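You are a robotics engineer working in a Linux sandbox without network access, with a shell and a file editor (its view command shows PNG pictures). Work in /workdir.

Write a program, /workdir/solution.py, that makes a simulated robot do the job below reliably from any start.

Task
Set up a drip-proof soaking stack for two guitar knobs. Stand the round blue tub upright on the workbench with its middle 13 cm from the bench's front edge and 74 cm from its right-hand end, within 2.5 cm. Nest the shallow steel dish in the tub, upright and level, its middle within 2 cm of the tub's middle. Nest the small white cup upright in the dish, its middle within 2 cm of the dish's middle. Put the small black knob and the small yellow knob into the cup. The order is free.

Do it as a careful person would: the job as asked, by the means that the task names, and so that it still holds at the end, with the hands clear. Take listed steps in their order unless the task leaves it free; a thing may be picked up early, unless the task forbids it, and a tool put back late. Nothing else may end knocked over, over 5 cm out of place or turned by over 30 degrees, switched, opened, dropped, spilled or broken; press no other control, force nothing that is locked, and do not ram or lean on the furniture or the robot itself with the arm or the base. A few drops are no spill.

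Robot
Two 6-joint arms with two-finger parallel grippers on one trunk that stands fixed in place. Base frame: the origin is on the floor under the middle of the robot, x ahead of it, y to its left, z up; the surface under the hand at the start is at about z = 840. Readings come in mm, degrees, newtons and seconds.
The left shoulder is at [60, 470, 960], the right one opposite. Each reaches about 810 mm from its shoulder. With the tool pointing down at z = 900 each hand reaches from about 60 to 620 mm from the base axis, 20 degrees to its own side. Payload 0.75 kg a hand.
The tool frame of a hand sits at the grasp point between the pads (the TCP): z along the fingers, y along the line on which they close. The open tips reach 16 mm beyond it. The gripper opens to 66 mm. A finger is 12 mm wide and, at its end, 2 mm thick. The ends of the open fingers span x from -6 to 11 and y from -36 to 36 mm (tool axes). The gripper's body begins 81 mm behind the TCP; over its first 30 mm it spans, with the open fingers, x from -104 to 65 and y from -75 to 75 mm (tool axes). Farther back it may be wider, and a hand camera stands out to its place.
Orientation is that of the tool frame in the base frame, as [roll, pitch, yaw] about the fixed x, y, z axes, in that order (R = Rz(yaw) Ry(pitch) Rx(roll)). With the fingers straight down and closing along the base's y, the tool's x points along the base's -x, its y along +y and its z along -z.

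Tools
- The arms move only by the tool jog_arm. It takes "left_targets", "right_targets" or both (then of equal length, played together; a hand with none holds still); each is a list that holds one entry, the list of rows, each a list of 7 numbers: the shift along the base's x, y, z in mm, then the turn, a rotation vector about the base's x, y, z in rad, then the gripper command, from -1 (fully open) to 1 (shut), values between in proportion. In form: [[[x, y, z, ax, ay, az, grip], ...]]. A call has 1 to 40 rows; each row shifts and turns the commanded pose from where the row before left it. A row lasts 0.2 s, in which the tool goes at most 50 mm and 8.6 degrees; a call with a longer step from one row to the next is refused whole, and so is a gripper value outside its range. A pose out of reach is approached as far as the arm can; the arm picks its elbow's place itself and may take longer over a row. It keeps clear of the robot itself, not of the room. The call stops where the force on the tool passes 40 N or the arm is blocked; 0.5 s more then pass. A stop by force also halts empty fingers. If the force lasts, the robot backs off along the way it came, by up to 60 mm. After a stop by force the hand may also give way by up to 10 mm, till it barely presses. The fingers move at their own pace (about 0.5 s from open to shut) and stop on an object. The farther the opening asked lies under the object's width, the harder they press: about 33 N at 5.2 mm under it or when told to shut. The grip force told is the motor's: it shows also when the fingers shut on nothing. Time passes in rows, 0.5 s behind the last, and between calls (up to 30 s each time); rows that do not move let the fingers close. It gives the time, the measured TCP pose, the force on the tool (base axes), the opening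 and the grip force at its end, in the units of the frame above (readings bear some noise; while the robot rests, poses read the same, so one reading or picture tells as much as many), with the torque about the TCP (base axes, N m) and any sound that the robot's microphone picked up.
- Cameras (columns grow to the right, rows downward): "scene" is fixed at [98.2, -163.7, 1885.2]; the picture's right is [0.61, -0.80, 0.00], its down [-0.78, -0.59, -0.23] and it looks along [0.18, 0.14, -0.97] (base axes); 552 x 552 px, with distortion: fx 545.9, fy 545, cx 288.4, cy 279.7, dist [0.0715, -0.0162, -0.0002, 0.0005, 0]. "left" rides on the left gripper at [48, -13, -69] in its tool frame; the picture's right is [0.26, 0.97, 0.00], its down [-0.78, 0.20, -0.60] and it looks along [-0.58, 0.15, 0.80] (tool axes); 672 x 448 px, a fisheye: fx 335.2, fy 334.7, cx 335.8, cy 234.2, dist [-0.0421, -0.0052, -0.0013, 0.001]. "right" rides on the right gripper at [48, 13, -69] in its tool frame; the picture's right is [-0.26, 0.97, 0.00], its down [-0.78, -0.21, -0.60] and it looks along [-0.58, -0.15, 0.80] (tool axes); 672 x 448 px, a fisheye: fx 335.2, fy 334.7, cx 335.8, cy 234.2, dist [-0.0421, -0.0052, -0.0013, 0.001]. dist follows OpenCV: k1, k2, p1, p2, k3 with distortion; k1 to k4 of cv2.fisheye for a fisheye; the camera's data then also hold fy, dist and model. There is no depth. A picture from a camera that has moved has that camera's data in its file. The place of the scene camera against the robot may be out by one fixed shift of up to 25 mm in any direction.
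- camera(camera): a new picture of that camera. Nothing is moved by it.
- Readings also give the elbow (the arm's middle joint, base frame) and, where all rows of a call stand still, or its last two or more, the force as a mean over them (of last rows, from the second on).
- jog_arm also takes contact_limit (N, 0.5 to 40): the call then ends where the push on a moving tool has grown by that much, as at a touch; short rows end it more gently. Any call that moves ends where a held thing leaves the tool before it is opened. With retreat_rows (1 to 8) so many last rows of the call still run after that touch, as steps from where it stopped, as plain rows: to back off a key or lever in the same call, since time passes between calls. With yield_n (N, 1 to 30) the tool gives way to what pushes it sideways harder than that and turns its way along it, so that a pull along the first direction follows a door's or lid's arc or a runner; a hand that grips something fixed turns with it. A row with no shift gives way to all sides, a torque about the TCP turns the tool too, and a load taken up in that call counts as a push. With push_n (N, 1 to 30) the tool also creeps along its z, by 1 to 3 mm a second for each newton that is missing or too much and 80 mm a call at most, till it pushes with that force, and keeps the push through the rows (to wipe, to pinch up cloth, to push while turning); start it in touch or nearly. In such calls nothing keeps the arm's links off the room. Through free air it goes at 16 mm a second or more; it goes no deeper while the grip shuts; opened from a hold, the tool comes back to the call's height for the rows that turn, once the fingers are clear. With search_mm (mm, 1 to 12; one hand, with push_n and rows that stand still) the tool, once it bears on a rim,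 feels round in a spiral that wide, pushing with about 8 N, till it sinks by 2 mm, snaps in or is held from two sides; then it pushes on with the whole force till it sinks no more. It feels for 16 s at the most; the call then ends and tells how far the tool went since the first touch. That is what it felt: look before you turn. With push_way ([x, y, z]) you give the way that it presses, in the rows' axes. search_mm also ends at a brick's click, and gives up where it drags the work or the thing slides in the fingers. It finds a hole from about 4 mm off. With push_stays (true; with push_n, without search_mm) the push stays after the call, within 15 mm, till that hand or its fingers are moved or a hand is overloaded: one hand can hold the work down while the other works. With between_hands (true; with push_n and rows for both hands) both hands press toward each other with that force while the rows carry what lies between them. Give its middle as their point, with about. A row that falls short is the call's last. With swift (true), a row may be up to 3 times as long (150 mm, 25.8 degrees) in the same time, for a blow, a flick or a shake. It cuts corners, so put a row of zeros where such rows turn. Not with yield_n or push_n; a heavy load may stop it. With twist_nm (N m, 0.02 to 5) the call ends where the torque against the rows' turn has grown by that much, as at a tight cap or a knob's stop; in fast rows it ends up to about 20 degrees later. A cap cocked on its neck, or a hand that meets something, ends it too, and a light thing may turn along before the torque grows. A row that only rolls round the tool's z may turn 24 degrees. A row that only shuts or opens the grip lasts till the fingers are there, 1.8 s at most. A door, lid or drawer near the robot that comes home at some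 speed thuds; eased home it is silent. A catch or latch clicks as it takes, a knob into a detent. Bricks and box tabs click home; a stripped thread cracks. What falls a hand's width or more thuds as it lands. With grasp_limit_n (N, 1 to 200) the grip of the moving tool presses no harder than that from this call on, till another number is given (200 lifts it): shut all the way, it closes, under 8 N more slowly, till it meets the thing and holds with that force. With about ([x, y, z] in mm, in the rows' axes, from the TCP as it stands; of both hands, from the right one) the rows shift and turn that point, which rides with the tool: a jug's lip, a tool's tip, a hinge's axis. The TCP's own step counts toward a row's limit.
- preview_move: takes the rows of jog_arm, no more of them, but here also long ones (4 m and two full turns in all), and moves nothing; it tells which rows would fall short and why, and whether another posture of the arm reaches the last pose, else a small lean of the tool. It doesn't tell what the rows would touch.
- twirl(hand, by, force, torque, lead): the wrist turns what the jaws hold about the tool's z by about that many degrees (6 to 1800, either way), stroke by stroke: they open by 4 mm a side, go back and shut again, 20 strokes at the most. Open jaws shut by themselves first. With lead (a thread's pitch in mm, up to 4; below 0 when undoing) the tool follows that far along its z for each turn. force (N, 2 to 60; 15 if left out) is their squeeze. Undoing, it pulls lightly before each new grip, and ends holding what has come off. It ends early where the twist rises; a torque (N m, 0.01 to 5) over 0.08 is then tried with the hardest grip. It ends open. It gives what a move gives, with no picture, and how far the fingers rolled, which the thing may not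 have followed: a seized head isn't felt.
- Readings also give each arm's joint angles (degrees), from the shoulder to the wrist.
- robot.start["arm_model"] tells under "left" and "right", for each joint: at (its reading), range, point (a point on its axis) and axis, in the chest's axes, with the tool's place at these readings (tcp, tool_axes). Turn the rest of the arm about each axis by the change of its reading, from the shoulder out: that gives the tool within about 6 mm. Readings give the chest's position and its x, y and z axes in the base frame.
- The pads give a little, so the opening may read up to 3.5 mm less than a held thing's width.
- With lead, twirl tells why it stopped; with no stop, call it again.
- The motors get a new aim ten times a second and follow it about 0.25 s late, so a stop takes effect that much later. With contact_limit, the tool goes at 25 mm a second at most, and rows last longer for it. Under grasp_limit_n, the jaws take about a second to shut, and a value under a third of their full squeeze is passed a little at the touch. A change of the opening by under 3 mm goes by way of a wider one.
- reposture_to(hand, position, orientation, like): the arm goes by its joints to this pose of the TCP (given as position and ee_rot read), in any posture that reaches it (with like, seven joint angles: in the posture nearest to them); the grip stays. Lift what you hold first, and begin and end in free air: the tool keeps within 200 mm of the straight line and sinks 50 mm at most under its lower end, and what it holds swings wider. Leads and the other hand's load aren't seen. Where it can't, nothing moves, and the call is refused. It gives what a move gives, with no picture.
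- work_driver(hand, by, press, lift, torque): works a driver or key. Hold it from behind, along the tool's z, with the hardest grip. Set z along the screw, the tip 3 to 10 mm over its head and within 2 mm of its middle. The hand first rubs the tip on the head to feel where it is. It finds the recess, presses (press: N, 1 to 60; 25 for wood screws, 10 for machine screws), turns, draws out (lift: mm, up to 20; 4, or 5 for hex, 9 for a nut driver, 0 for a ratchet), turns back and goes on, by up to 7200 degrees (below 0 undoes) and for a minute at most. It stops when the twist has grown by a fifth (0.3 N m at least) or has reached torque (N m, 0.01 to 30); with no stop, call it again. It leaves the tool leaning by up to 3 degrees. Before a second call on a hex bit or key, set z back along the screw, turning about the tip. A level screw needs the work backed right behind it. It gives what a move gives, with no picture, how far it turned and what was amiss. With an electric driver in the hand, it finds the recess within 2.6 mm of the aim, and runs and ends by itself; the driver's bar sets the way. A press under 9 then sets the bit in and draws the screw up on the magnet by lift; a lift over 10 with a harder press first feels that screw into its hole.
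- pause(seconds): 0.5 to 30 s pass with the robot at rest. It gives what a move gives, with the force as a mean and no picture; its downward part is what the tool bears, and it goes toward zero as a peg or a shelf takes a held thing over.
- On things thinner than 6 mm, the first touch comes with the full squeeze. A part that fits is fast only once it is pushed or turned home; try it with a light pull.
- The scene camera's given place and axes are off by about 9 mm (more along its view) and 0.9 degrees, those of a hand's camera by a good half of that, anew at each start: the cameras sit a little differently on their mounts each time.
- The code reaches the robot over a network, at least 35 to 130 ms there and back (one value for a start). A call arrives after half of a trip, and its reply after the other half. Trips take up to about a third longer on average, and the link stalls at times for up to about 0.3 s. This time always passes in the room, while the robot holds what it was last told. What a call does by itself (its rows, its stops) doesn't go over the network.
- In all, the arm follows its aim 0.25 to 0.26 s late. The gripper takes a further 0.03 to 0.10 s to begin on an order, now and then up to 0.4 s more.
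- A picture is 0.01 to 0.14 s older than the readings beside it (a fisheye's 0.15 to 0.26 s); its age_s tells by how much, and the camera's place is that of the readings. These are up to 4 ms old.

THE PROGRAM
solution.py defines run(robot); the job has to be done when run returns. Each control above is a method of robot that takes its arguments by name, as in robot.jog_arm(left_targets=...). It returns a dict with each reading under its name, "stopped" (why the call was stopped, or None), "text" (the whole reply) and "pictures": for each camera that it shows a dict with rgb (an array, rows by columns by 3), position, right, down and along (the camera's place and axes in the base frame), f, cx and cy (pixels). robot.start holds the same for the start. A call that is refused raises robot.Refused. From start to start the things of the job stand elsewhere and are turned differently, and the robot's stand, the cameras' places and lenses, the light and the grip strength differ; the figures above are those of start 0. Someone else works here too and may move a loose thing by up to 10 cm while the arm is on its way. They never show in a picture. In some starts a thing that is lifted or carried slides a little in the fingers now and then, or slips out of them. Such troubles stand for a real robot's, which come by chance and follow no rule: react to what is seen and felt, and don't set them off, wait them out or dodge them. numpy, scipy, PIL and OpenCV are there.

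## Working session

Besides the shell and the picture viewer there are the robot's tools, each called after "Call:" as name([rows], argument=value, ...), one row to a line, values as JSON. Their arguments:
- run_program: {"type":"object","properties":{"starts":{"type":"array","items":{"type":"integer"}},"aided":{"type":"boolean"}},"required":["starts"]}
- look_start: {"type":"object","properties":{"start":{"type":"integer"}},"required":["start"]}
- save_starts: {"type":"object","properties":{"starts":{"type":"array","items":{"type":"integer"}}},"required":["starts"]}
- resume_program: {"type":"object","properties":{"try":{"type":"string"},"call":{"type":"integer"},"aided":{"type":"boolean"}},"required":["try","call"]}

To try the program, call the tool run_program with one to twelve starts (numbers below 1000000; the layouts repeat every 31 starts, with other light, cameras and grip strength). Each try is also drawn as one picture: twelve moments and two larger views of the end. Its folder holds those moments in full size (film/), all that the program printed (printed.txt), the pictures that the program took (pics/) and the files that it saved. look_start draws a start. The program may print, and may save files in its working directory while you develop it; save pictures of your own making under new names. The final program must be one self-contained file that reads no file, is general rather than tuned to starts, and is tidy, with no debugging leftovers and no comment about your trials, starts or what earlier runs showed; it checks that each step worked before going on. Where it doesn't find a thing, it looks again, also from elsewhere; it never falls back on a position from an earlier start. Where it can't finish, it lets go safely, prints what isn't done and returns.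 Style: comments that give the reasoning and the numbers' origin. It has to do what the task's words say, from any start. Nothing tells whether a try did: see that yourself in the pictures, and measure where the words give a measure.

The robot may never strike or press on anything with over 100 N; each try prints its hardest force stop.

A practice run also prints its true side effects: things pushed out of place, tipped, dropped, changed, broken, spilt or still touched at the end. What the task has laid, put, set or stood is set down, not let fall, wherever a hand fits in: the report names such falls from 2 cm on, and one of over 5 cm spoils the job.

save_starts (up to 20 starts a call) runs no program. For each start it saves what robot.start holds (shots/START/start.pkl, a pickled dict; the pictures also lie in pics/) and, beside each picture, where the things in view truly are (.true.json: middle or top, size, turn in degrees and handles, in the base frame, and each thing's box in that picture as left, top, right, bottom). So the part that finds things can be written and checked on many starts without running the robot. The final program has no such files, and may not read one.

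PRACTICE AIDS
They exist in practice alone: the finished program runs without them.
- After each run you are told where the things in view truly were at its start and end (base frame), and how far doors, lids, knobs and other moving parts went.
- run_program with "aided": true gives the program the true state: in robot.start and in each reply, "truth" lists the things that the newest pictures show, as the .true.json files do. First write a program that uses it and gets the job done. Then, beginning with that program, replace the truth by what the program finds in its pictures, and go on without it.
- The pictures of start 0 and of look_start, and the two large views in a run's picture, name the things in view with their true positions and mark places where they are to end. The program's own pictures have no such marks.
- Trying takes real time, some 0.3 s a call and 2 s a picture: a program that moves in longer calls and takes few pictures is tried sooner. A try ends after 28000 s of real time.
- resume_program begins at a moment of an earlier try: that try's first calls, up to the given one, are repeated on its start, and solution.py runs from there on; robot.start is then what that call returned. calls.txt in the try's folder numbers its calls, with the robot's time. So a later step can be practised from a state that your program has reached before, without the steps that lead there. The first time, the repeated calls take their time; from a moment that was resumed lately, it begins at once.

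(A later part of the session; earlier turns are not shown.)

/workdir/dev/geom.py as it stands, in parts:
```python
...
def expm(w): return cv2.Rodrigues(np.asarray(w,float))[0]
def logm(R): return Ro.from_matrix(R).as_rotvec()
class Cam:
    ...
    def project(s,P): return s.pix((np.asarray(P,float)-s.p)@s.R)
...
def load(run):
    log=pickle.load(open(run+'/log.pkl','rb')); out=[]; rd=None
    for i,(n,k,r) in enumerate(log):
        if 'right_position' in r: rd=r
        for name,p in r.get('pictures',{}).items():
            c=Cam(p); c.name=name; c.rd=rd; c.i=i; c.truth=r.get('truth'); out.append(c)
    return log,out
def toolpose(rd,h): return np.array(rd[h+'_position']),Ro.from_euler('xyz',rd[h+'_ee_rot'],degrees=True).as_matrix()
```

View /workdir/dev/m1.png

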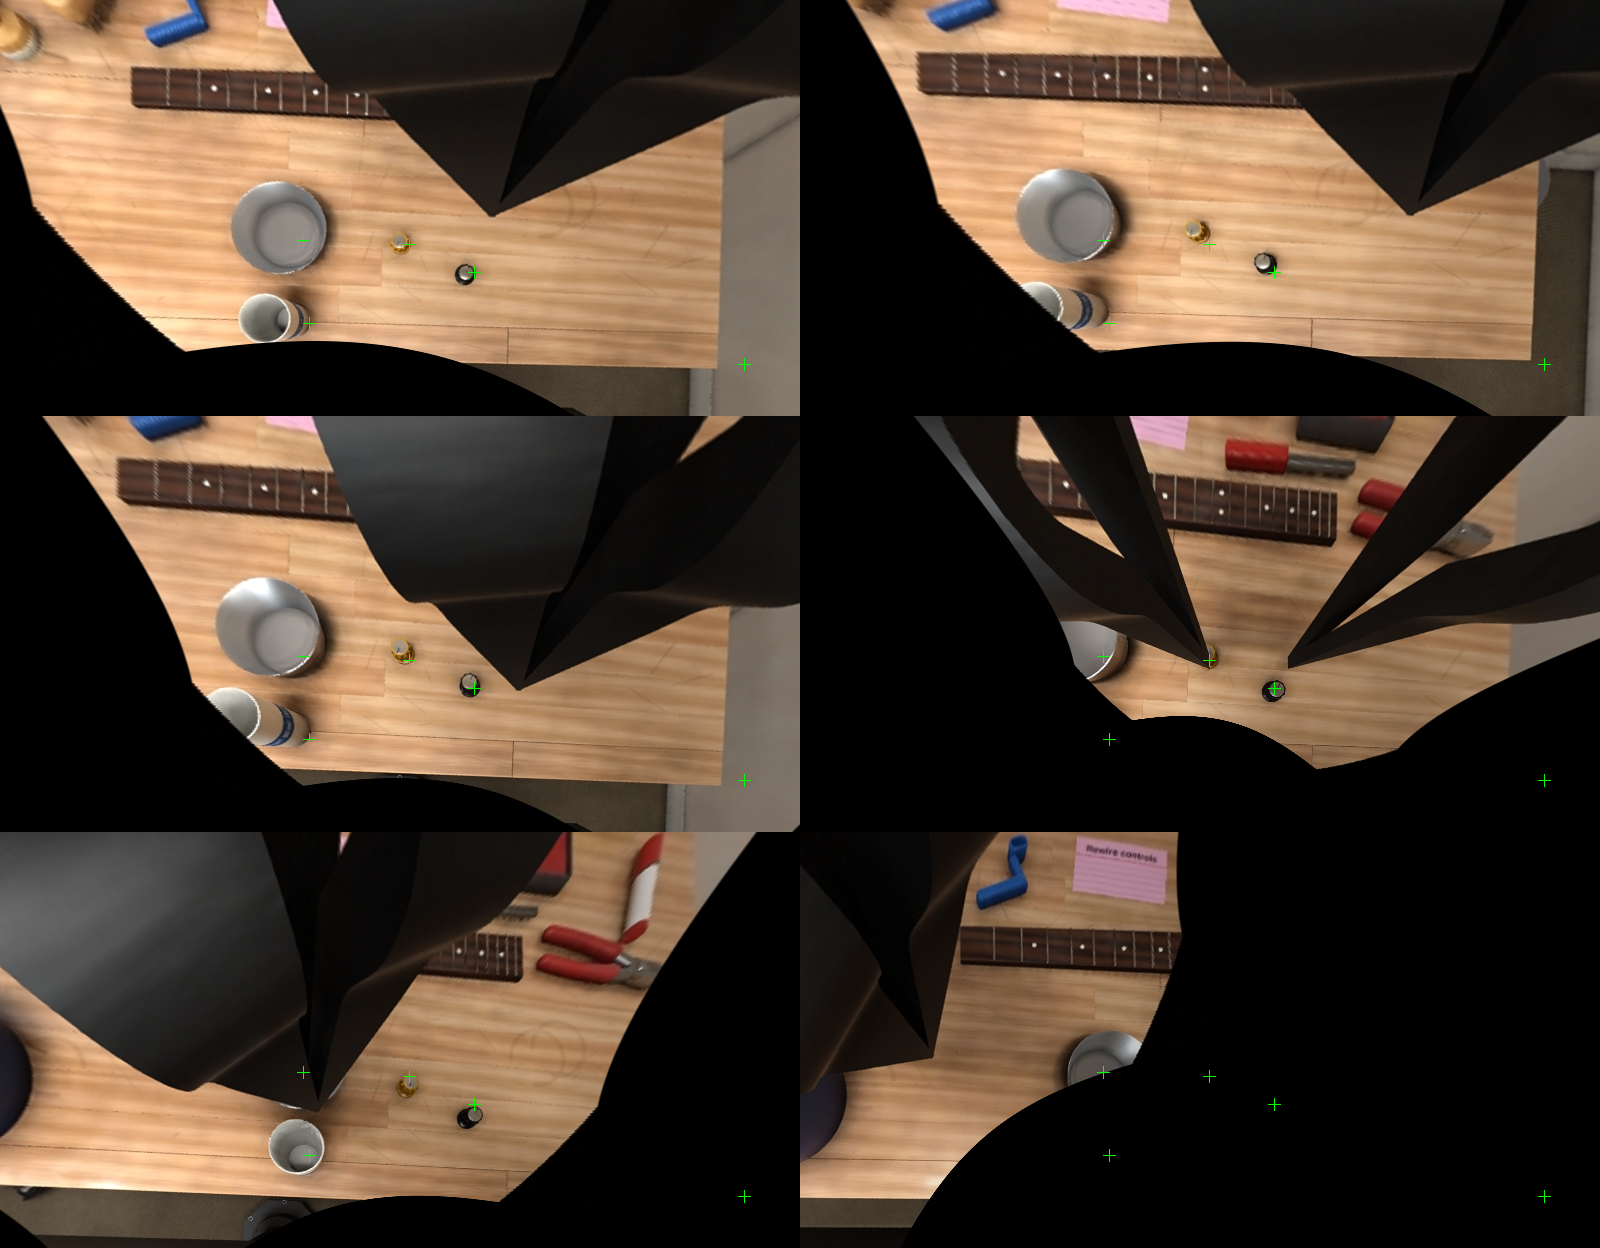

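```bash
cd /workdir/dev; cat > gt.py <<'E'
# offline ground truth: plane BA of hand pictures
from geom import *
import sys, scipy.sparse as sp, scipy.sparse.linalg as spl
Z=840.
def masks(c):
    im=cv2.GaussianBlur(c.rgb.astype(np.float32),(0,0),1.0)+3
    s=im.sum(-1); ch=np.stack([np.log(im[...,0]/im[...,1]),np.log(im[...,1]/im[...,2])],-1)
    w=(ch[...,0]>0.08)&(ch[...,0]<0.55)&(ch[...,1]>0.15)&(ch[...,1]<0.65)&(s>270)
    w=cv2.morphologyEx(w.astype(np.uint8),cv2.MORPH_CLOSE,np.ones((3,3),np.uint8))
    c.wood=cv2.erode(w,np.ones((5,5),np.uint8))
    c.lum=np.log(c.rgb.astype(np.float32).sum(-1)+20)
    c.nf=cv2.erode(cv2.morphologyEx((s>150).astype(np.uint8),cv2.MORPH_CLOSE,np.ones((25,25),np.uint8)),np.ones((5,5),np.uint8))
def grid(B,res):
    X,Y=np.meshgrid(np.arange(B[1],B[0],-res),np.arange(B[3],B[2],-res),indexing='ij'); return np.stack([X,Y,np.full_like(X,Z)],-1)
def rect(c,G,res,maxfoot=2.6):
    uv=c.project(G).astype(np.float32)
    d=G-c.p; r=np.linalg.norm(d,axis=-1); foot=r/c.f[0]*r/(c.p[2]-Z)
    ok=(d@c.R[:,2]>0.3*r)&(foot<maxfoot)
    m=(cv2.remap(c.wood,uv[...,0],uv[...,1],cv2.INTER_NEAREST)>0)&ok
    L=cv2.remap(cv2.GaussianBlur(c.lum,(0,0),0.7),uv[...,0],uv[...,1],cv2.INTER_LINEAR)
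    mf=m.astype(np.float32)
    b=lambda s: cv2.GaussianBlur(L*mf,(0,0),s/res)/(cv2.GaussianBlur(mf,(0,0),s/res)+1e-4)
    return (b(1.2)-b(6))*mf,m,foot
def patches(A,ma,B,mb,res,search,half=20,stride=24,thr=0.6):
    out=[]; s=search; H,W=A.shape
    both=cv2.boxFilter((ma&mb).astype(np.float32),-1,(2*half+1,2*half+1))
    for i in range(half+s,H-half-s,stride):
        for j in range(half+s,W-half-s,stride):
            if both[i,j]<0.85: continue
            t=A[i-half:i+half+1,j-half:j+half+1]
            r=cv2.matchTemplate(B[i-half-s:i+half+s+1,j-half-s:j+half+s+1],t,cv2.TM_CCOEFF_NORMED)
            a,b=np.unravel_index(r.argmax(),r.shape)
            if r[a,b]<thr or min(a,b)==0 or max(a,b)==2*s: continue
            g=np.array([r[a+1,b]-r[a-1,b],r[a,b+1]-r[a,b-1]])/2
            xy=(r[a+1,b+1]+r[a-1,b-1]-r[a+1,b-1]-r[a-1,b+1])/4
            Hs=-np.array([[r[a+1,b]+r[a-1,b]-2*r[a,b],xy],[xy,r[a,b+1]+r[a,b-1]-2*r[a,b]]])
            w,V=np.linalg.eigh(Hs)
            if w[0]<=1e-4: continue
            d=np.clip(np.linalg.solve(Hs,g),-1,1)
            S=(V*np.sqrt(np.minimum(w/(1.02-r[a,b])*6,9)))@V.T/res
            out.append((i,j,i+a-s+d[0],j+b-s+d[1],S))
    return out
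def hitJ(c,d):
    D=d@c.R.T; t=(Z-c.p[2])/D[:,2]; v=D*t[:,None]; P=c.p+v
    A=np.zeros((len(d),2,3)); A[:,0,0]=1;A[:,1,1]=1;A[:,:,2]=-D[:,:2]/D[:,2:]
    K=np.zeros((len(d),3,3)); K[:,0,1]=v[:,2];K[:,0,2]=-v[:,1];K[:,1,0]=-v[:,2];K[:,1,2]=v[:,0];K[:,2,0]=v[:,1];K[:,2,1]=-v[:,0]
    return P[:,:2],np.concatenate([A,A@K],2)
def ba(cs,M,it=8,k=2.):
    n=len(cs)
    for _ in range(it):
        H=np.zeros((6*n,6*n)); g=np.zeros(6*n); es=[]
        for a,c in enumerate(cs):
            w=np.array([1/10]*3+[1/0.08]*3)**2
            e=np.r_[c.p-c.p0,logm(c.R@c.R0.T)]
            H[6*a:6*a+6,6*a:6*a+6]+=np.diag(w); g[6*a:6*a+6]+=w*e
        for a,b,da,db,S in M:
            Pa,Ja=hitJ(cs[a],da); Pb,Jb=hitJ(cs[b],db)
            e=np.einsum('nij,nj->ni',S,Pa-Pb); J=S@np.concatenate([Ja,-Jb],2)
            q=np.linalg.norm(e,axis=1); es.append(q); w=1/(1+(q/k)**2)
            ix=np.r_[6*a:6*a+6,6*b:6*b+6]
            H[np.ix_(ix,ix)]+=np.einsum('n,nij,nik->jk',w,J,J); g[ix]+=np.einsum('n,nij,ni->j',w,J,e)
        d=-np.linalg.solve(H,g).reshape(n,6)
        for c,v in zip(cs,d): c.p=c.p+v[:3]; c.R=expm(v[3:])@c.R
    es=np.concatenate(es); print('ba',len(es),np.percentile(es,[25,50,75,90]))
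def rays(c,P): 
    d=(P-c.p)@c.R; return d/np.linalg.norm(d,axis=1,keepdims=True)
def world(B,res,i,j): return np.stack([B[1]-np.asarray(i)*res,B[3]-np.asarray(j)*res,np.full(len(i),Z)],-1)
def mosaic(cs,B,res=1.):
    G=grid(B,res); acc=np.zeros(G.shape); W=np.zeros(G.shape[:2]); T=np.zeros(G.shape[:2]); WT=np.zeros(G.shape[:2])
    for c in cs:
        t,m,foot=rect(c,G,res); uv=c.project(G).astype(np.float32)
        w=(cv2.remap(c.nf,uv[...,0],uv[...,1],cv2.INTER_NEAREST)>0)*(foot<3)/foot**4*((G-c.p)@c.R[:,2]>0)
        acc+=cv2.remap(c.rgb,uv[...,0],uv[...,1],cv2.INTER_LINEAR)*w[...,None]; W+=w
        w=cv2.GaussianBlur(m.astype(np.float32),(0,0),3)**4*m/foot**2; T+=t*w; WT+=w
    return (acc/(W[...,None]+1e-9)).astype(np.uint8),(T/(WT+1e-9)).astype(np.float32),WT>0.02
if __name__=='__main__':
    log,cs=load(sys.argv[1]); cs=[c for c in cs if c.fish]
    B=(130,760,-860,640)
    sift=cv2.SIFT_create(3000,contrastThreshold=0.012)
    for c in cs:
        masks(c); c.p0=c.p.copy(); c.R0=c.R.copy()
    G=grid(B,1.)
    for rnd in range(2):
        F=[]
        for c in cs:
            uv=c.project(G).astype(np.float32); d=G-c.p; r=np.linalg.norm(d,axis=-1)
            m=((cv2.remap(c.nf,uv[...,0],uv[...,1],cv2.INTER_NEAREST)>0)&(r*r/335/(c.p[2]-Z)<3.5)&(d@c.R[:,2]>0.3*r)).astype(np.uint8)
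            g=cv2.cvtColor(cv2.remap(c.rgb,uv[...,0],uv[...,1],cv2.INTER_LINEAR),cv2.COLOR_RGB2GRAY)
            kp,de=sift.detectAndCompute(g,m); pt=np.array([k.pt for k in kp])
            F.append((world(B,1,pt[:,1],pt[:,0]),de,np.array([k.angle for k in kp]),np.array([k.size for k in kp])))
        M=[]
        for a in range(len(cs)):
            for b in range(a):
                D=np.sqrt(np.maximum((F[a][1]**2).sum(1)[:,None]+(F[b][1]**2).sum(1)[None]-2*F[a][1]@F[b][1].T,0))
                D[np.linalg.norm(F[a][0][:,None,:2]-F[b][0][None,:,:2],axis=2)>(70,20)[rnd]]=1e4
                D[np.abs((F[a][2][:,None]-F[b][2][None]+180)%360-180)>25]=1e4
                o=np.argsort(D,1)[:,:2]; d=np.take_along_axis(D,o,1); ok=(d[:,0]<0.75*d[:,1])&(d[:,0]<260)
                if ok.sum()>=8: M.append((a,b,rays(cs[a],F[a][0][ok]),rays(cs[b],F[b][0][o[ok,0]]),np.tile(np.eye(2)*0.3,(ok.sum(),1,1))))
        ba(cs,M,6,6); ba(cs,M,10,0.7)
    for s in (10,4,3):
        R=[rect(c,G,1.) for c in cs]; M=[]
        for a in range(len(cs)):
            for b in range(a):
                o=patches(R[a][0],R[a][1],R[b][0],R[b][1],1.,s,stride=30)
                if len(o)>=5:
                    i,j,k,l,S=map(np.array,zip(*o)); M.append((a,b,rays(cs[a],world(B,1,i,j)),rays(cs[b],world(B,1,k,l)),S))
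        ba(cs,M,10,1.)
    im,T,m=mosaic(cs,B)
    pickle.dump((cs,B),open('gt0.pkl','wb'))
    cv2.imwrite('m1.png',np.vstack([im[:,:,::-1],np.dstack([np.clip(128+T*1200,0,255).astype(np.uint8)]*3)]))
E
time python3 gt.py ../runs/004_start0
```

```text
ba 34457 [0.04 0.09 0.21 0.34]
ba 34457 [0.05 0.12 0.31 0.5 ]
ba 9 [ 1.29  3.26  4.28 28.34]
ba 9 [4.3  7.39 8.1  8.46]
ba 5087 [0.34 0.58 1.12 3.25]
ba 9120 [0.22 0.37 0.61 0.95]
ba 8892 [0.21 0.36 0.59 0.89]
real	3m56.727s
user	4m49.033s
sys	0m9.845s
```

View /workdir/dev/m1.png

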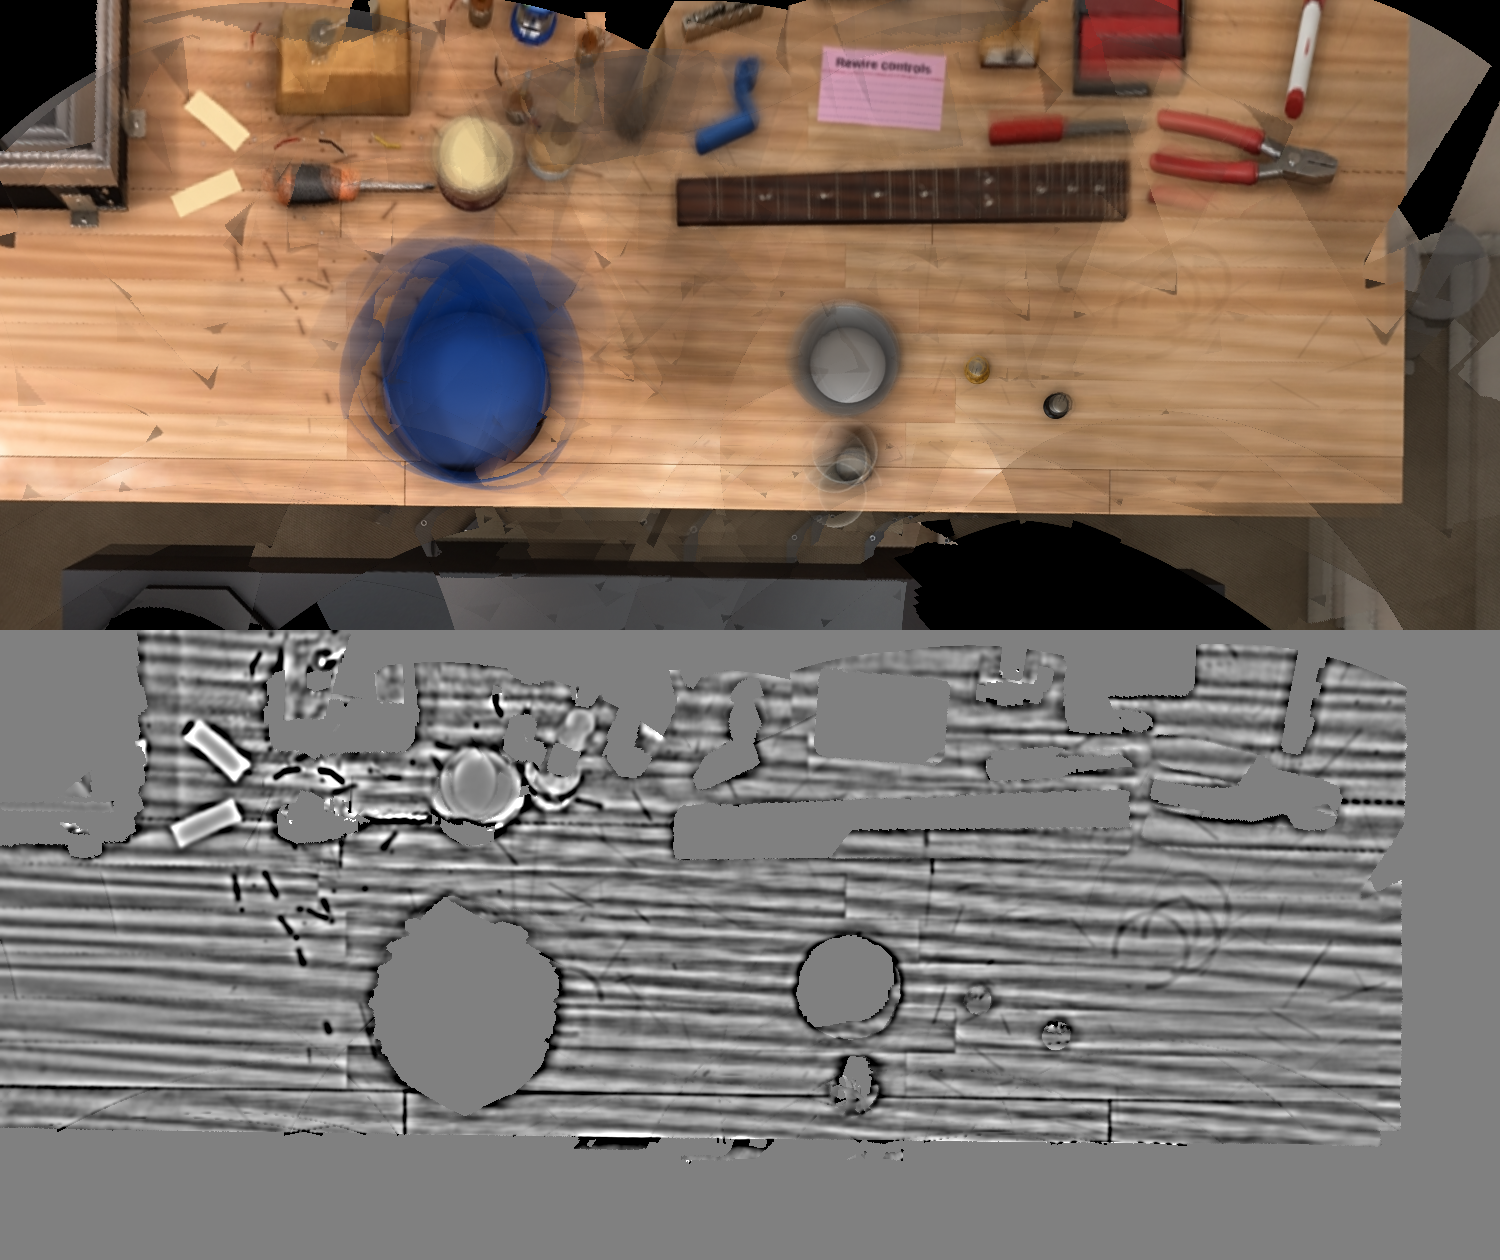

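```bash
cd /workdir/dev; python3 - <<'E'
s=open('gt.py').read()
a=s.index("        for a,b,da,db,S in M:"); b=s.index("            q=np.linalg.norm(e,axis=1)")
s=s[:a]+'''        for a,b,da,db,S,pb,Rb in M:
            Pa,Ja=hitJ(cs[a],da); cb=cs[b]
            v=np.c_[Pa,np.full(len(Pa),Z)]-cb.p; T=Rb@cb.R.T; D=v@T.T; Db=db@Rb.T; h=Z-pb[2]
            e=np.einsum('nij,nj->ni',S,h*(D[:,:2]/D[:,2:]-Db[:,:2]/Db[:,2:]))
            A=np.zeros((len(v),2,3)); A[:,0,0]=1;A[:,1,1]=1;A[:,:,2]=-D[:,:2]/D[:,2:]; A=S@(A*(h/D[:,2])[:,None,None])@T
            K=np.zeros((len(v),3,3)); K[:,0,1]=v[:,2];K[:,0,2]=-v[:,1];K[:,1,0]=-v[:,2];K[:,1,2]=v[:,0];K[:,2,0]=v[:,1];K[:,2,1]=-v[:,0]
            J=np.concatenate([A[:,:,:2]@Ja,-A,-A@K],2)
'''+s[b:]
s=s.replace("np.tile(np.eye(2)*0.3,(ok.sum(),1,1))))","np.tile(np.eye(2)*0.3,(ok.sum(),1,1)),cs[b].p.copy(),cs[b].R.copy()))")
s=s.replace("world(B,1,k,l)),S))","world(B,1,k,l)),S,cs[b].p.copy(),cs[b].R.copy()))")
s=s.replace("for s in (10,4,3)","for s in (5,3)")
s=s.replace("    im,T,m=mosaic(cs,B)","    print([sum(len(m[2]) for m in M if a in m[:2]) for a in range(len(cs))])\n    im,T,m=mosaic(cs,B)")
open('gt.py','w').write(s)
E
export OMP_NUM_THREADS=1 OPENBLAS_NUM_THREADS=1; time python3 gt.py ../runs/004_start0
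```

```text
ba 34457 [ 0.95  2.6  10.56 16.95]
ba 34457 [ 0.48  2.18 11.16 17.91]
ba 32752 [0.48 1.06 2.44 4.46]
ba 32752 [0.4  1.01 2.48 4.58]
ba 11273 [0.23 0.39 0.66 1.1 ]
ba 11169 [0.22 0.36 0.58 0.9 ]
[1522, 262, 1324, 1091, 524, 634, 653, 975, 599, 414, 291, 293, 339, 849, 855, 255, 306, 719, 644, 671, 799, 602, 588, 349, 185, 332, 130, 457, 531, 1155, 262, 545, 292, 366, 573, 78, 271, 514, 412, 459, 218]
real	5m3.069s
user	4m58.539s
sys	0m8.998s
```

View /workdir/dev/m1.png

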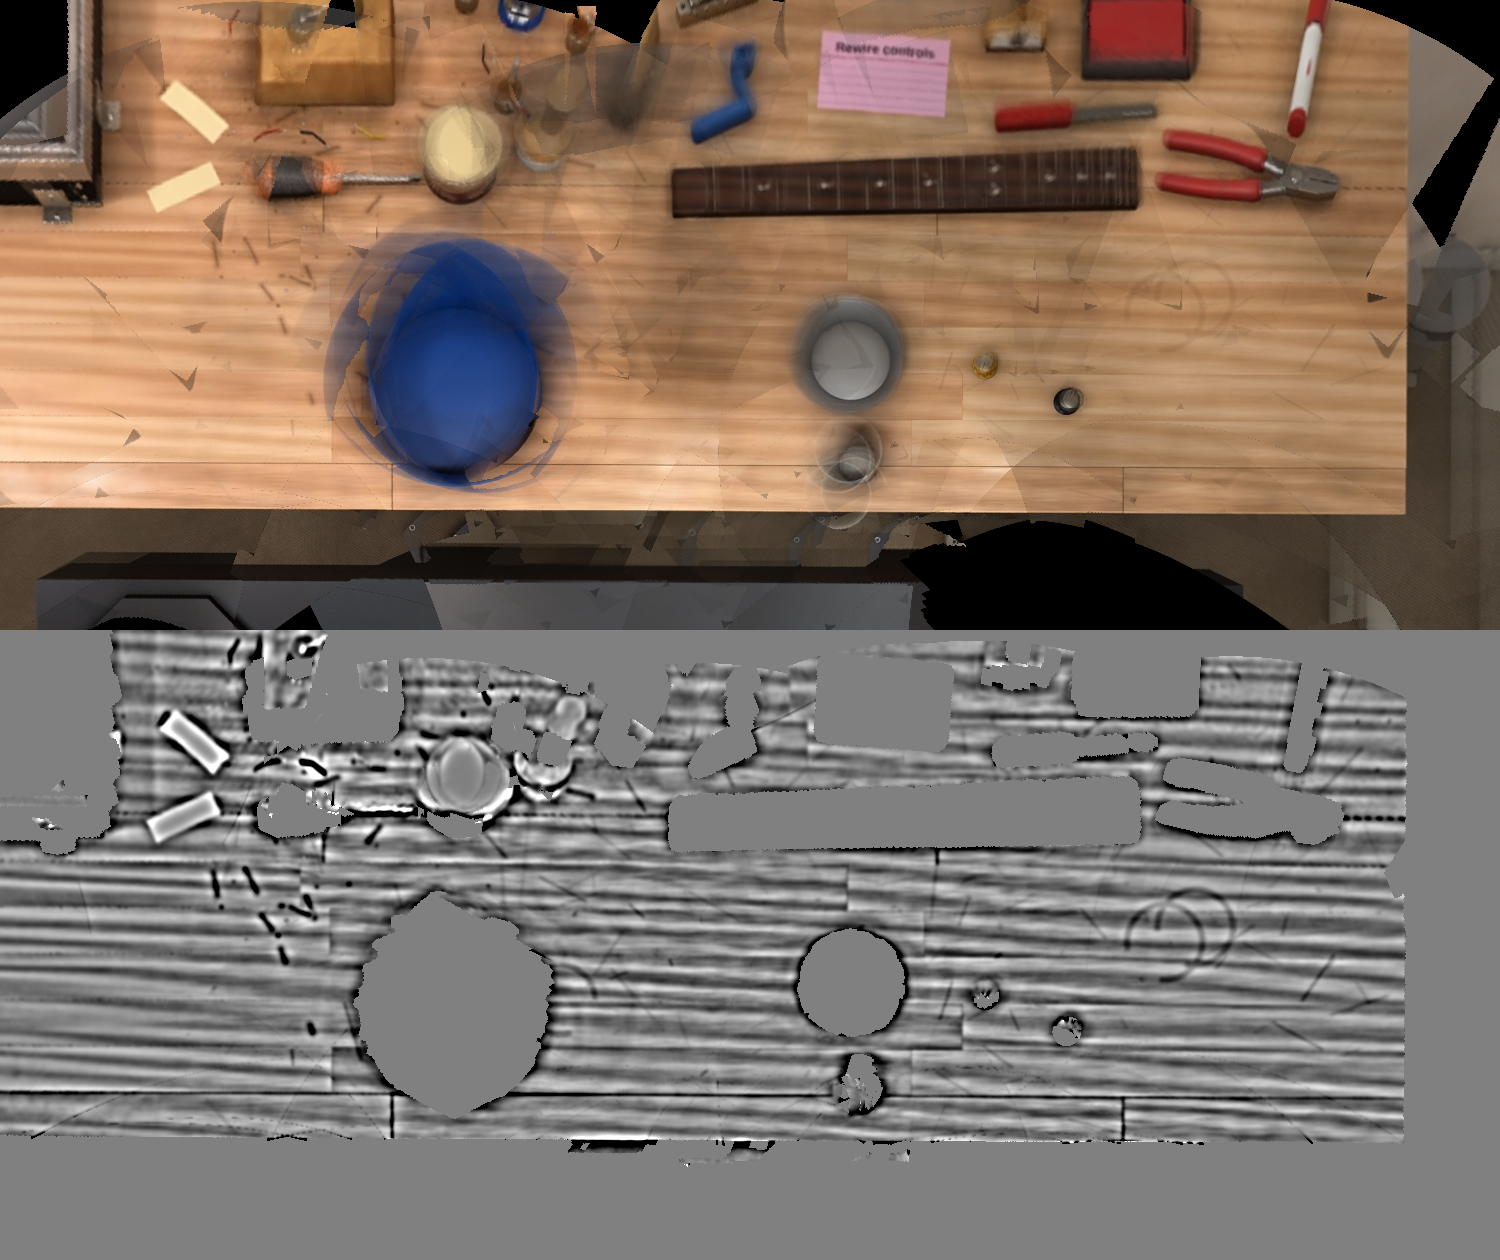

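```bash
cd /workdir/dev; cat > anchor.py <<'E'
from gt import *
cs,B=pickle.load(open('gt0.pkl','rb'))
px=np.array([(1406,514),(184,187),(194,112),(985,365),(1068,401),(850.5,360),(883.5,73)]); tr=np.array([(245,-760),(570,455),(645,445),(395,-342),(360,-423),(400,-209),(684.8,-240)])
m=(760-px[:,1])+1j*(640-px[:,0]); t=tr[:,0]+1j*tr[:,1]
A=np.c_[m,np.ones(len(m))]; s=np.linalg.lstsq(A,t,rcond=None)[0]; print(abs(s[0]),np.degrees(np.angle(s[0])),s[1],(A@s-t).round(1))
Rz=expm([0,0,np.angle(s[0])])
for c in cs:
    q=(c.p[0]+1j*c.p[1])*s[0]+s[1]; c.p=np.array([q.real,q.imag,Z+(c.p[2]-Z)*abs(s[0])]); c.R=Rz@c.R
    p,R=toolpose(c.rd,c.name)
    dR=c.R@c.R0.T; tcp=c.p+dR@(p-c.p0)
    print(c.i,c.name[0],p,np.array(c.rd[c.name+'_joint angles'])[[0,1,3,4,5,6]].round(0),'cam',(c.p-c.p0).round(1),'tcp',(tcp-p).round(1),'rot',np.degrees(logm(dR)).round(1),'tool',(R.T@np.degrees(logm(dR))).round(1))
im,T,m=mosaic(cs,B)
pickle.dump((im,T,m,B),open('master.pkl','wb'))
pickle.dump([(c.i,c.name,c.p,c.R) for c in cs],open('../runs/004_start0/gt.pkl','wb'))
E
export OMP_NUM_THREADS=1 OPENBLAS_NUM_THREADS=1; python3 anchor.py
```

```text
0.993980819394518 0.05451061746522399 (1.5258884541975037+1.0434756996126653j) [ 1.8-0.1j  0.6-0.2j  0.2-0.j  -0.5+0.5j -1.2-1.j  -0.7+1.2j -0.2-0.3j]
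0 r [ 368.3 -352.2 1135.1] [ 21.  -4.  80.   0. 104.  21.] cam [-0.6  5.  -1.8] tcp [ 0.2  2.2 -0.7] rot [-3.1 -0.5  1.1] tool [ 3.1 -0.5 -1.1]
0 l [ 397.1  470.5 1130.5] [ -0.  -2.  79.   0. 104.  -0.] cam [ 2.6 -2.2 -2.3] tcp [ 2.  -6.7 -3.3] rot [-2.5  0.7 -1.8] tool [2.5 0.7 1.8]
5 r [ 331.6 -400.  1098.4] [ 14. -14.  98.   0.  97.  14.] cam [-0.8  3.9 -1.3] tcp [-0.2  1.5 -0.4] rot [-3.  -0.2  1.4] tool [ 3.  -0.2 -1.3]
7 r [ 326.5 -549.6 1101.6] [-17. -15.  98.   0.  97. -17.] cam [-1.9  3.1  0.6] tcp [-2.8  1.6  0.3] rot [-2.2  1.   1.4] tool [ 2.2  1.  -1.4]
9 r [ 326.2 -698.8 1080.8] [-41.  -1.  88.   0.  94. -12.] cam [-1.3  3.2  0.5] tcp [-2.6  2.4  0.2] rot [-1.4  1.8  1.5] tool [ 2.2  0.9 -1.5]
11 r [ 397.6 -600.9 1004.6] [-22.   1.  99.   1.  79. -21.] cam [-1.6  3.2  0.4] tcp [-2.6  2.5 -0.1] rot [-2.   1.1  2. ] tool [ 2.   1.1 -2. ]
13 r [ 300.3 -451.7 1000.1] [  4. -21. 123.   0.  78.   4.] cam [-1.2  2.4 -0.7] tcp [-1.   0.8 -0.2] rot [-2.8  0.2  2. ] tool [ 2.8  0.2 -2. ]
15 r [ 415.8 -402.  1001.4] [ 11.   1. 100.   0.  79.  11.] cam [-0.7  3.3 -1.5] tcp [-0.3  1.5 -0.8] rot [-2.9  0.   2. ] tool [ 2.9  0.  -2. ]
17 r [ 418.7 -400.6  935.3] [ 11.   5. 108.   0.  66.  11.] cam [-0.8  2.6 -1.9] tcp [-0.2  1.4 -1.2] rot [-2.8 -0.   2.5] tool [ 2.8 -0.  -2.5]
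19 r [ 377.  -382.3  894.7] [ 15.   4. 119.   0.  59.  15.] cam [-0.4  1.8 -2.3] tcp [ 0.4  0.9 -1.6] rot [-2.7 -0.1  2.8] tool [ 2.7 -0.1 -2.8]
21 r [ 375.5 -381.1  894.8] [ 15.   4. 119.   1.  58. -25.] cam [-0.4  1.9 -0.4] tcp [-1.2  1.3 -1.2] rot [-2.2 -0.1  2.7] tool [ 1.8  1.4 -2.7]
23 r [ 375.5 -381.5  895.4] [ 16.   4. 119.  -0.  59.  56.] cam [-0.7  2.6 -3.4] tcp [ 1.1  0.6 -1.3] rot [-3.   0.2  2.9] tool [ 2.4 -1.8 -2.8]
25 r [ 375.3 -380.7  895.9] [ 16.   4. 119.   0.  59.  16.] cam [-0.6  2.2 -2. ] tcp [ 0.2  1.2 -1.3] rot [-2.7 -0.1  2.8] tool [ 2.7 -0.1 -2.8]
27 r [ 296.3 -332.1  975.2] [ 30. -13. 120.   0.  73.   0.] cam [ 0.2  2.4 -1.1] tcp [ 0.8  1.  -1. ] rot [-2.7 -0.8  2.2] tool [ 2.8  0.7 -2.2]
29 r [ 296.9 -232.3  981.1] [ 45.  -2. 108.   0.  74.  15.] cam [ 0.4  3.3 -2.7] tcp [ 1.8  1.9 -2. ] rot [-2.7 -1.5  2.2] tool [ 3.1  0.  -2.2]
31 r [ 296.2 -231.9  981. ] [ 45.  -2. 108.   1.  74. -35.] cam [ 0.2  2.2 -0.5] tcp [-0.   0.3 -1.8] rot [-2.2 -1.2  2.3] tool [ 1.6  2.  -2.2]
33 r [ 395.7 -231.   979.5] [ 35.  12.  90.   1.  79. -45.] cam [-0.6  2.3 -1. ] tcp [-1.3  0.4 -2.4] rot [-2.2 -0.8  2.2] tool [ 1.2  2.  -2.1]
35 r [ 397.9 -231.5  979.5] [35. 12. 90.  0. 78.  5.] cam [-0.3  3.7 -2.4] tcp [ 0.5  2.  -2.1] rot [-2.8 -1.1  2. ] tool [ 3.   0.5 -2. ]
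37 r [ 398.7 -230.3  982. ] [26. 12. 92. 20. 78. -8.] cam [-1.5  4.2 -2.4] tcp [-1.3  2.5 -3.1] rot [-2.5 -1.2  2.2] tool [ 2.8  0.9 -2. ]
39 r [ 397.  -232.4  980.6] [ 44.  14.  89. -19.  82.  18.] cam [ 0.5  3.2 -1.6] tcp [2.1 2.1 0.1] rot [-2.9 -1.3  1.9] tool [ 3.2 -0.4 -1.9]
41 r [ 396.4 -231.1  980.5] [ 35.  25.  72.   2. 102.   5.] cam [-1.3  4.3 -2. ] tcp [-0.1  1.6 -1.6] rot [-2.5 -0.8  1.9] tool [ 3.1  0.5 -0.9]
43 r [ 398.9 -231.5  971.5] [ 36.   1. 108.  -2.  52.   7.] cam [ 0.3  3.5 -2.9] tcp [ 0.5  3.3 -2.7] rot [-3.  -1.2  2.1] tool [ 2.4  0.4 -3. ]
45 r [ 397.4 -132.2  979.2] [45. 25. 71.  0. 84.  0.] cam [-0.7  3.5 -3.3] tcp [ 0.4  1.7 -3.2] rot [-2.6 -1.5  1.8] tool [ 3.   0.8 -1.8]
47 r [373.3 -21.8 978. ] [55. 44. 39.  0. 98.  0.] cam [-1.5  4.  -4.6] tcp [-0.   1.8 -4.7] rot [-2.5 -1.8  1.2] tool [ 2.9  1.  -1.2]
49 r [371.5 -21.8 894.2] [55. 44. 54.  0. 83. -0.] cam [-1.2  2.7 -4.5] tcp [ 0.1  1.1 -4.5] rot [-2.4 -1.9  1.9] tool [ 3.   0.8 -1.9]
51 r [372.7 -24.  892.9] [55. 44. 54. -0. 83. 55.] cam [-0.7  3.1 -6.7] tcp [ 2.1  1.3 -4.3] rot [-2.9 -2.   1.9] tool [ 2.9 -2.  -1.9]
53 r [371.4 -22.2 894.2] [ 55.  44.  54.   0.  83. -35.] cam [-0.7  2.4 -3. ] tcp [-0.3  0.3 -4.3] rot [-2.1 -1.6  1.9] tool [ 1.6  2.1 -1.8]
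55 r [ 372.9  -22.1 1017.4] [ 55.  51.  17.   0. 113.  -9.] cam [-2.9  4.2 -9.7] tcp [ -2.1   1.1 -10.9] rot [-2.9 -1.1  0.9] tool [ 2.3  2.1 -0.9]
57 r [ 300.8 -100.2 1049.5] [57. 18. 68.  0. 95. -7.] cam [-0.6  4.9 -3.1] tcp [ 0.8  2.9 -3.4] rot [-2.3 -1.9  1.4] tool [ 2.7  1.2 -1.3]
59 r [ 330.8 -400.8 1059.9] [ 14. -15. 106.   0.  89.   6.] cam [-0.5  3.2 -0.7] tcp [-0.1  1.1 -0.2] rot [-2.9 -0.2  1.6] tool [ 2.9  0.3 -1.6]
61 l [ 330.4  399.7 1099. ] [ 15. -14.  98.  -0.  97.  15.] cam [ 3.  -1.8 -1.1] tcp [ 1.4 -6.  -2.8] rot [-2.4  1.5 -1.5] tool [2.4 1.5 1.5]
63 l [ 326.6  303.3 1100.7] [32. -8. 92.  0. 97.  2.] cam [-0.8 -1.2 -1.5] tcp [-3.5 -4.6 -2.6] rot [-1.9  1.9 -1.4] tool [2.6 0.7 1.4]
65 l [ 328.5  300.7 1005.6] [ 32.  -7. 109.  -0.  78.   2.] cam [-1.2 -2.2 -1.2] tcp [-3.4 -5.  -2.2] rot [-1.9  1.8 -0.6] tool [2.5 0.6 0.6]
67 l [396.9 202.8 998.9] [38. 14. 83. -0. 83.  9.] cam [-0.6 -1.3 -1.6] tcp [-3.4 -3.9 -2.9] rot [-1.6  2.1 -0.8] tool [2.4 1.  0.8]
69 l [299.2 200.  994.3] [ 49.   2. 100.  -1.  79.  49.] cam [ 2.  -1.8 -0.8] tcp [-1.  -3.6 -3. ] rot [-1.   2.5 -0.6] tool [1.  2.5 0.7]
71 l [298.8 199.5 994.2] [ 48.   2. 100.   0.  79. -22.] cam [-3.5  1.4 -1.6] tcp [-6.9 -0.8 -1.5] rot [-1.6  2.4 -0.6] tool [ 2.8 -0.7  0.6]
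73 l [373.  103.3 998.5] [50. 25. 66. -0. 88. -0.] cam [-1.9  1.1 -1.9] tcp [-5.2 -1.3 -2.8] rot [-1.3  2.3 -1. ] tool [2.6 0.4 1. ]
75 l [374.   10.3 996.6] [ 56.  53.  17.  -0. 110.   6.] cam [-0.   4.7 -1.1] tcp [-3.9  2.2 -2.1] rot [-1.   2.3 -2. ] tool [2.4 0.7 2. ]
77 l [373.3  -7.8 947.7] [ 57.  56.  20.  -1. 104.  57.] cam [ 3.1  1.3 -1.2] tcp [ 0.4 -0.9 -3.3] rot [-0.7  2.5 -1.8] tool [0.7 2.5 1.8]
79 l [372.5  -7.1 958.5] [ 57.  57.  16.  -1. 107.  51.] cam [ 2.3  1.2 -1.7] tcp [-0.4 -1.2 -3.7] rot [-0.6  2.3 -1.9] tool [0.9 2.2 1.9]
81 l [ 329.1  409.8 1010.4] [ 13. -14. 115.  -1.  80.  57.] cam [ 6.9 -0.8 -1. ] tcp [ 5.3 -4.1 -3.5] rot [-2.4  1.8 -0.7] tool [0.6 3.  0.8]
```

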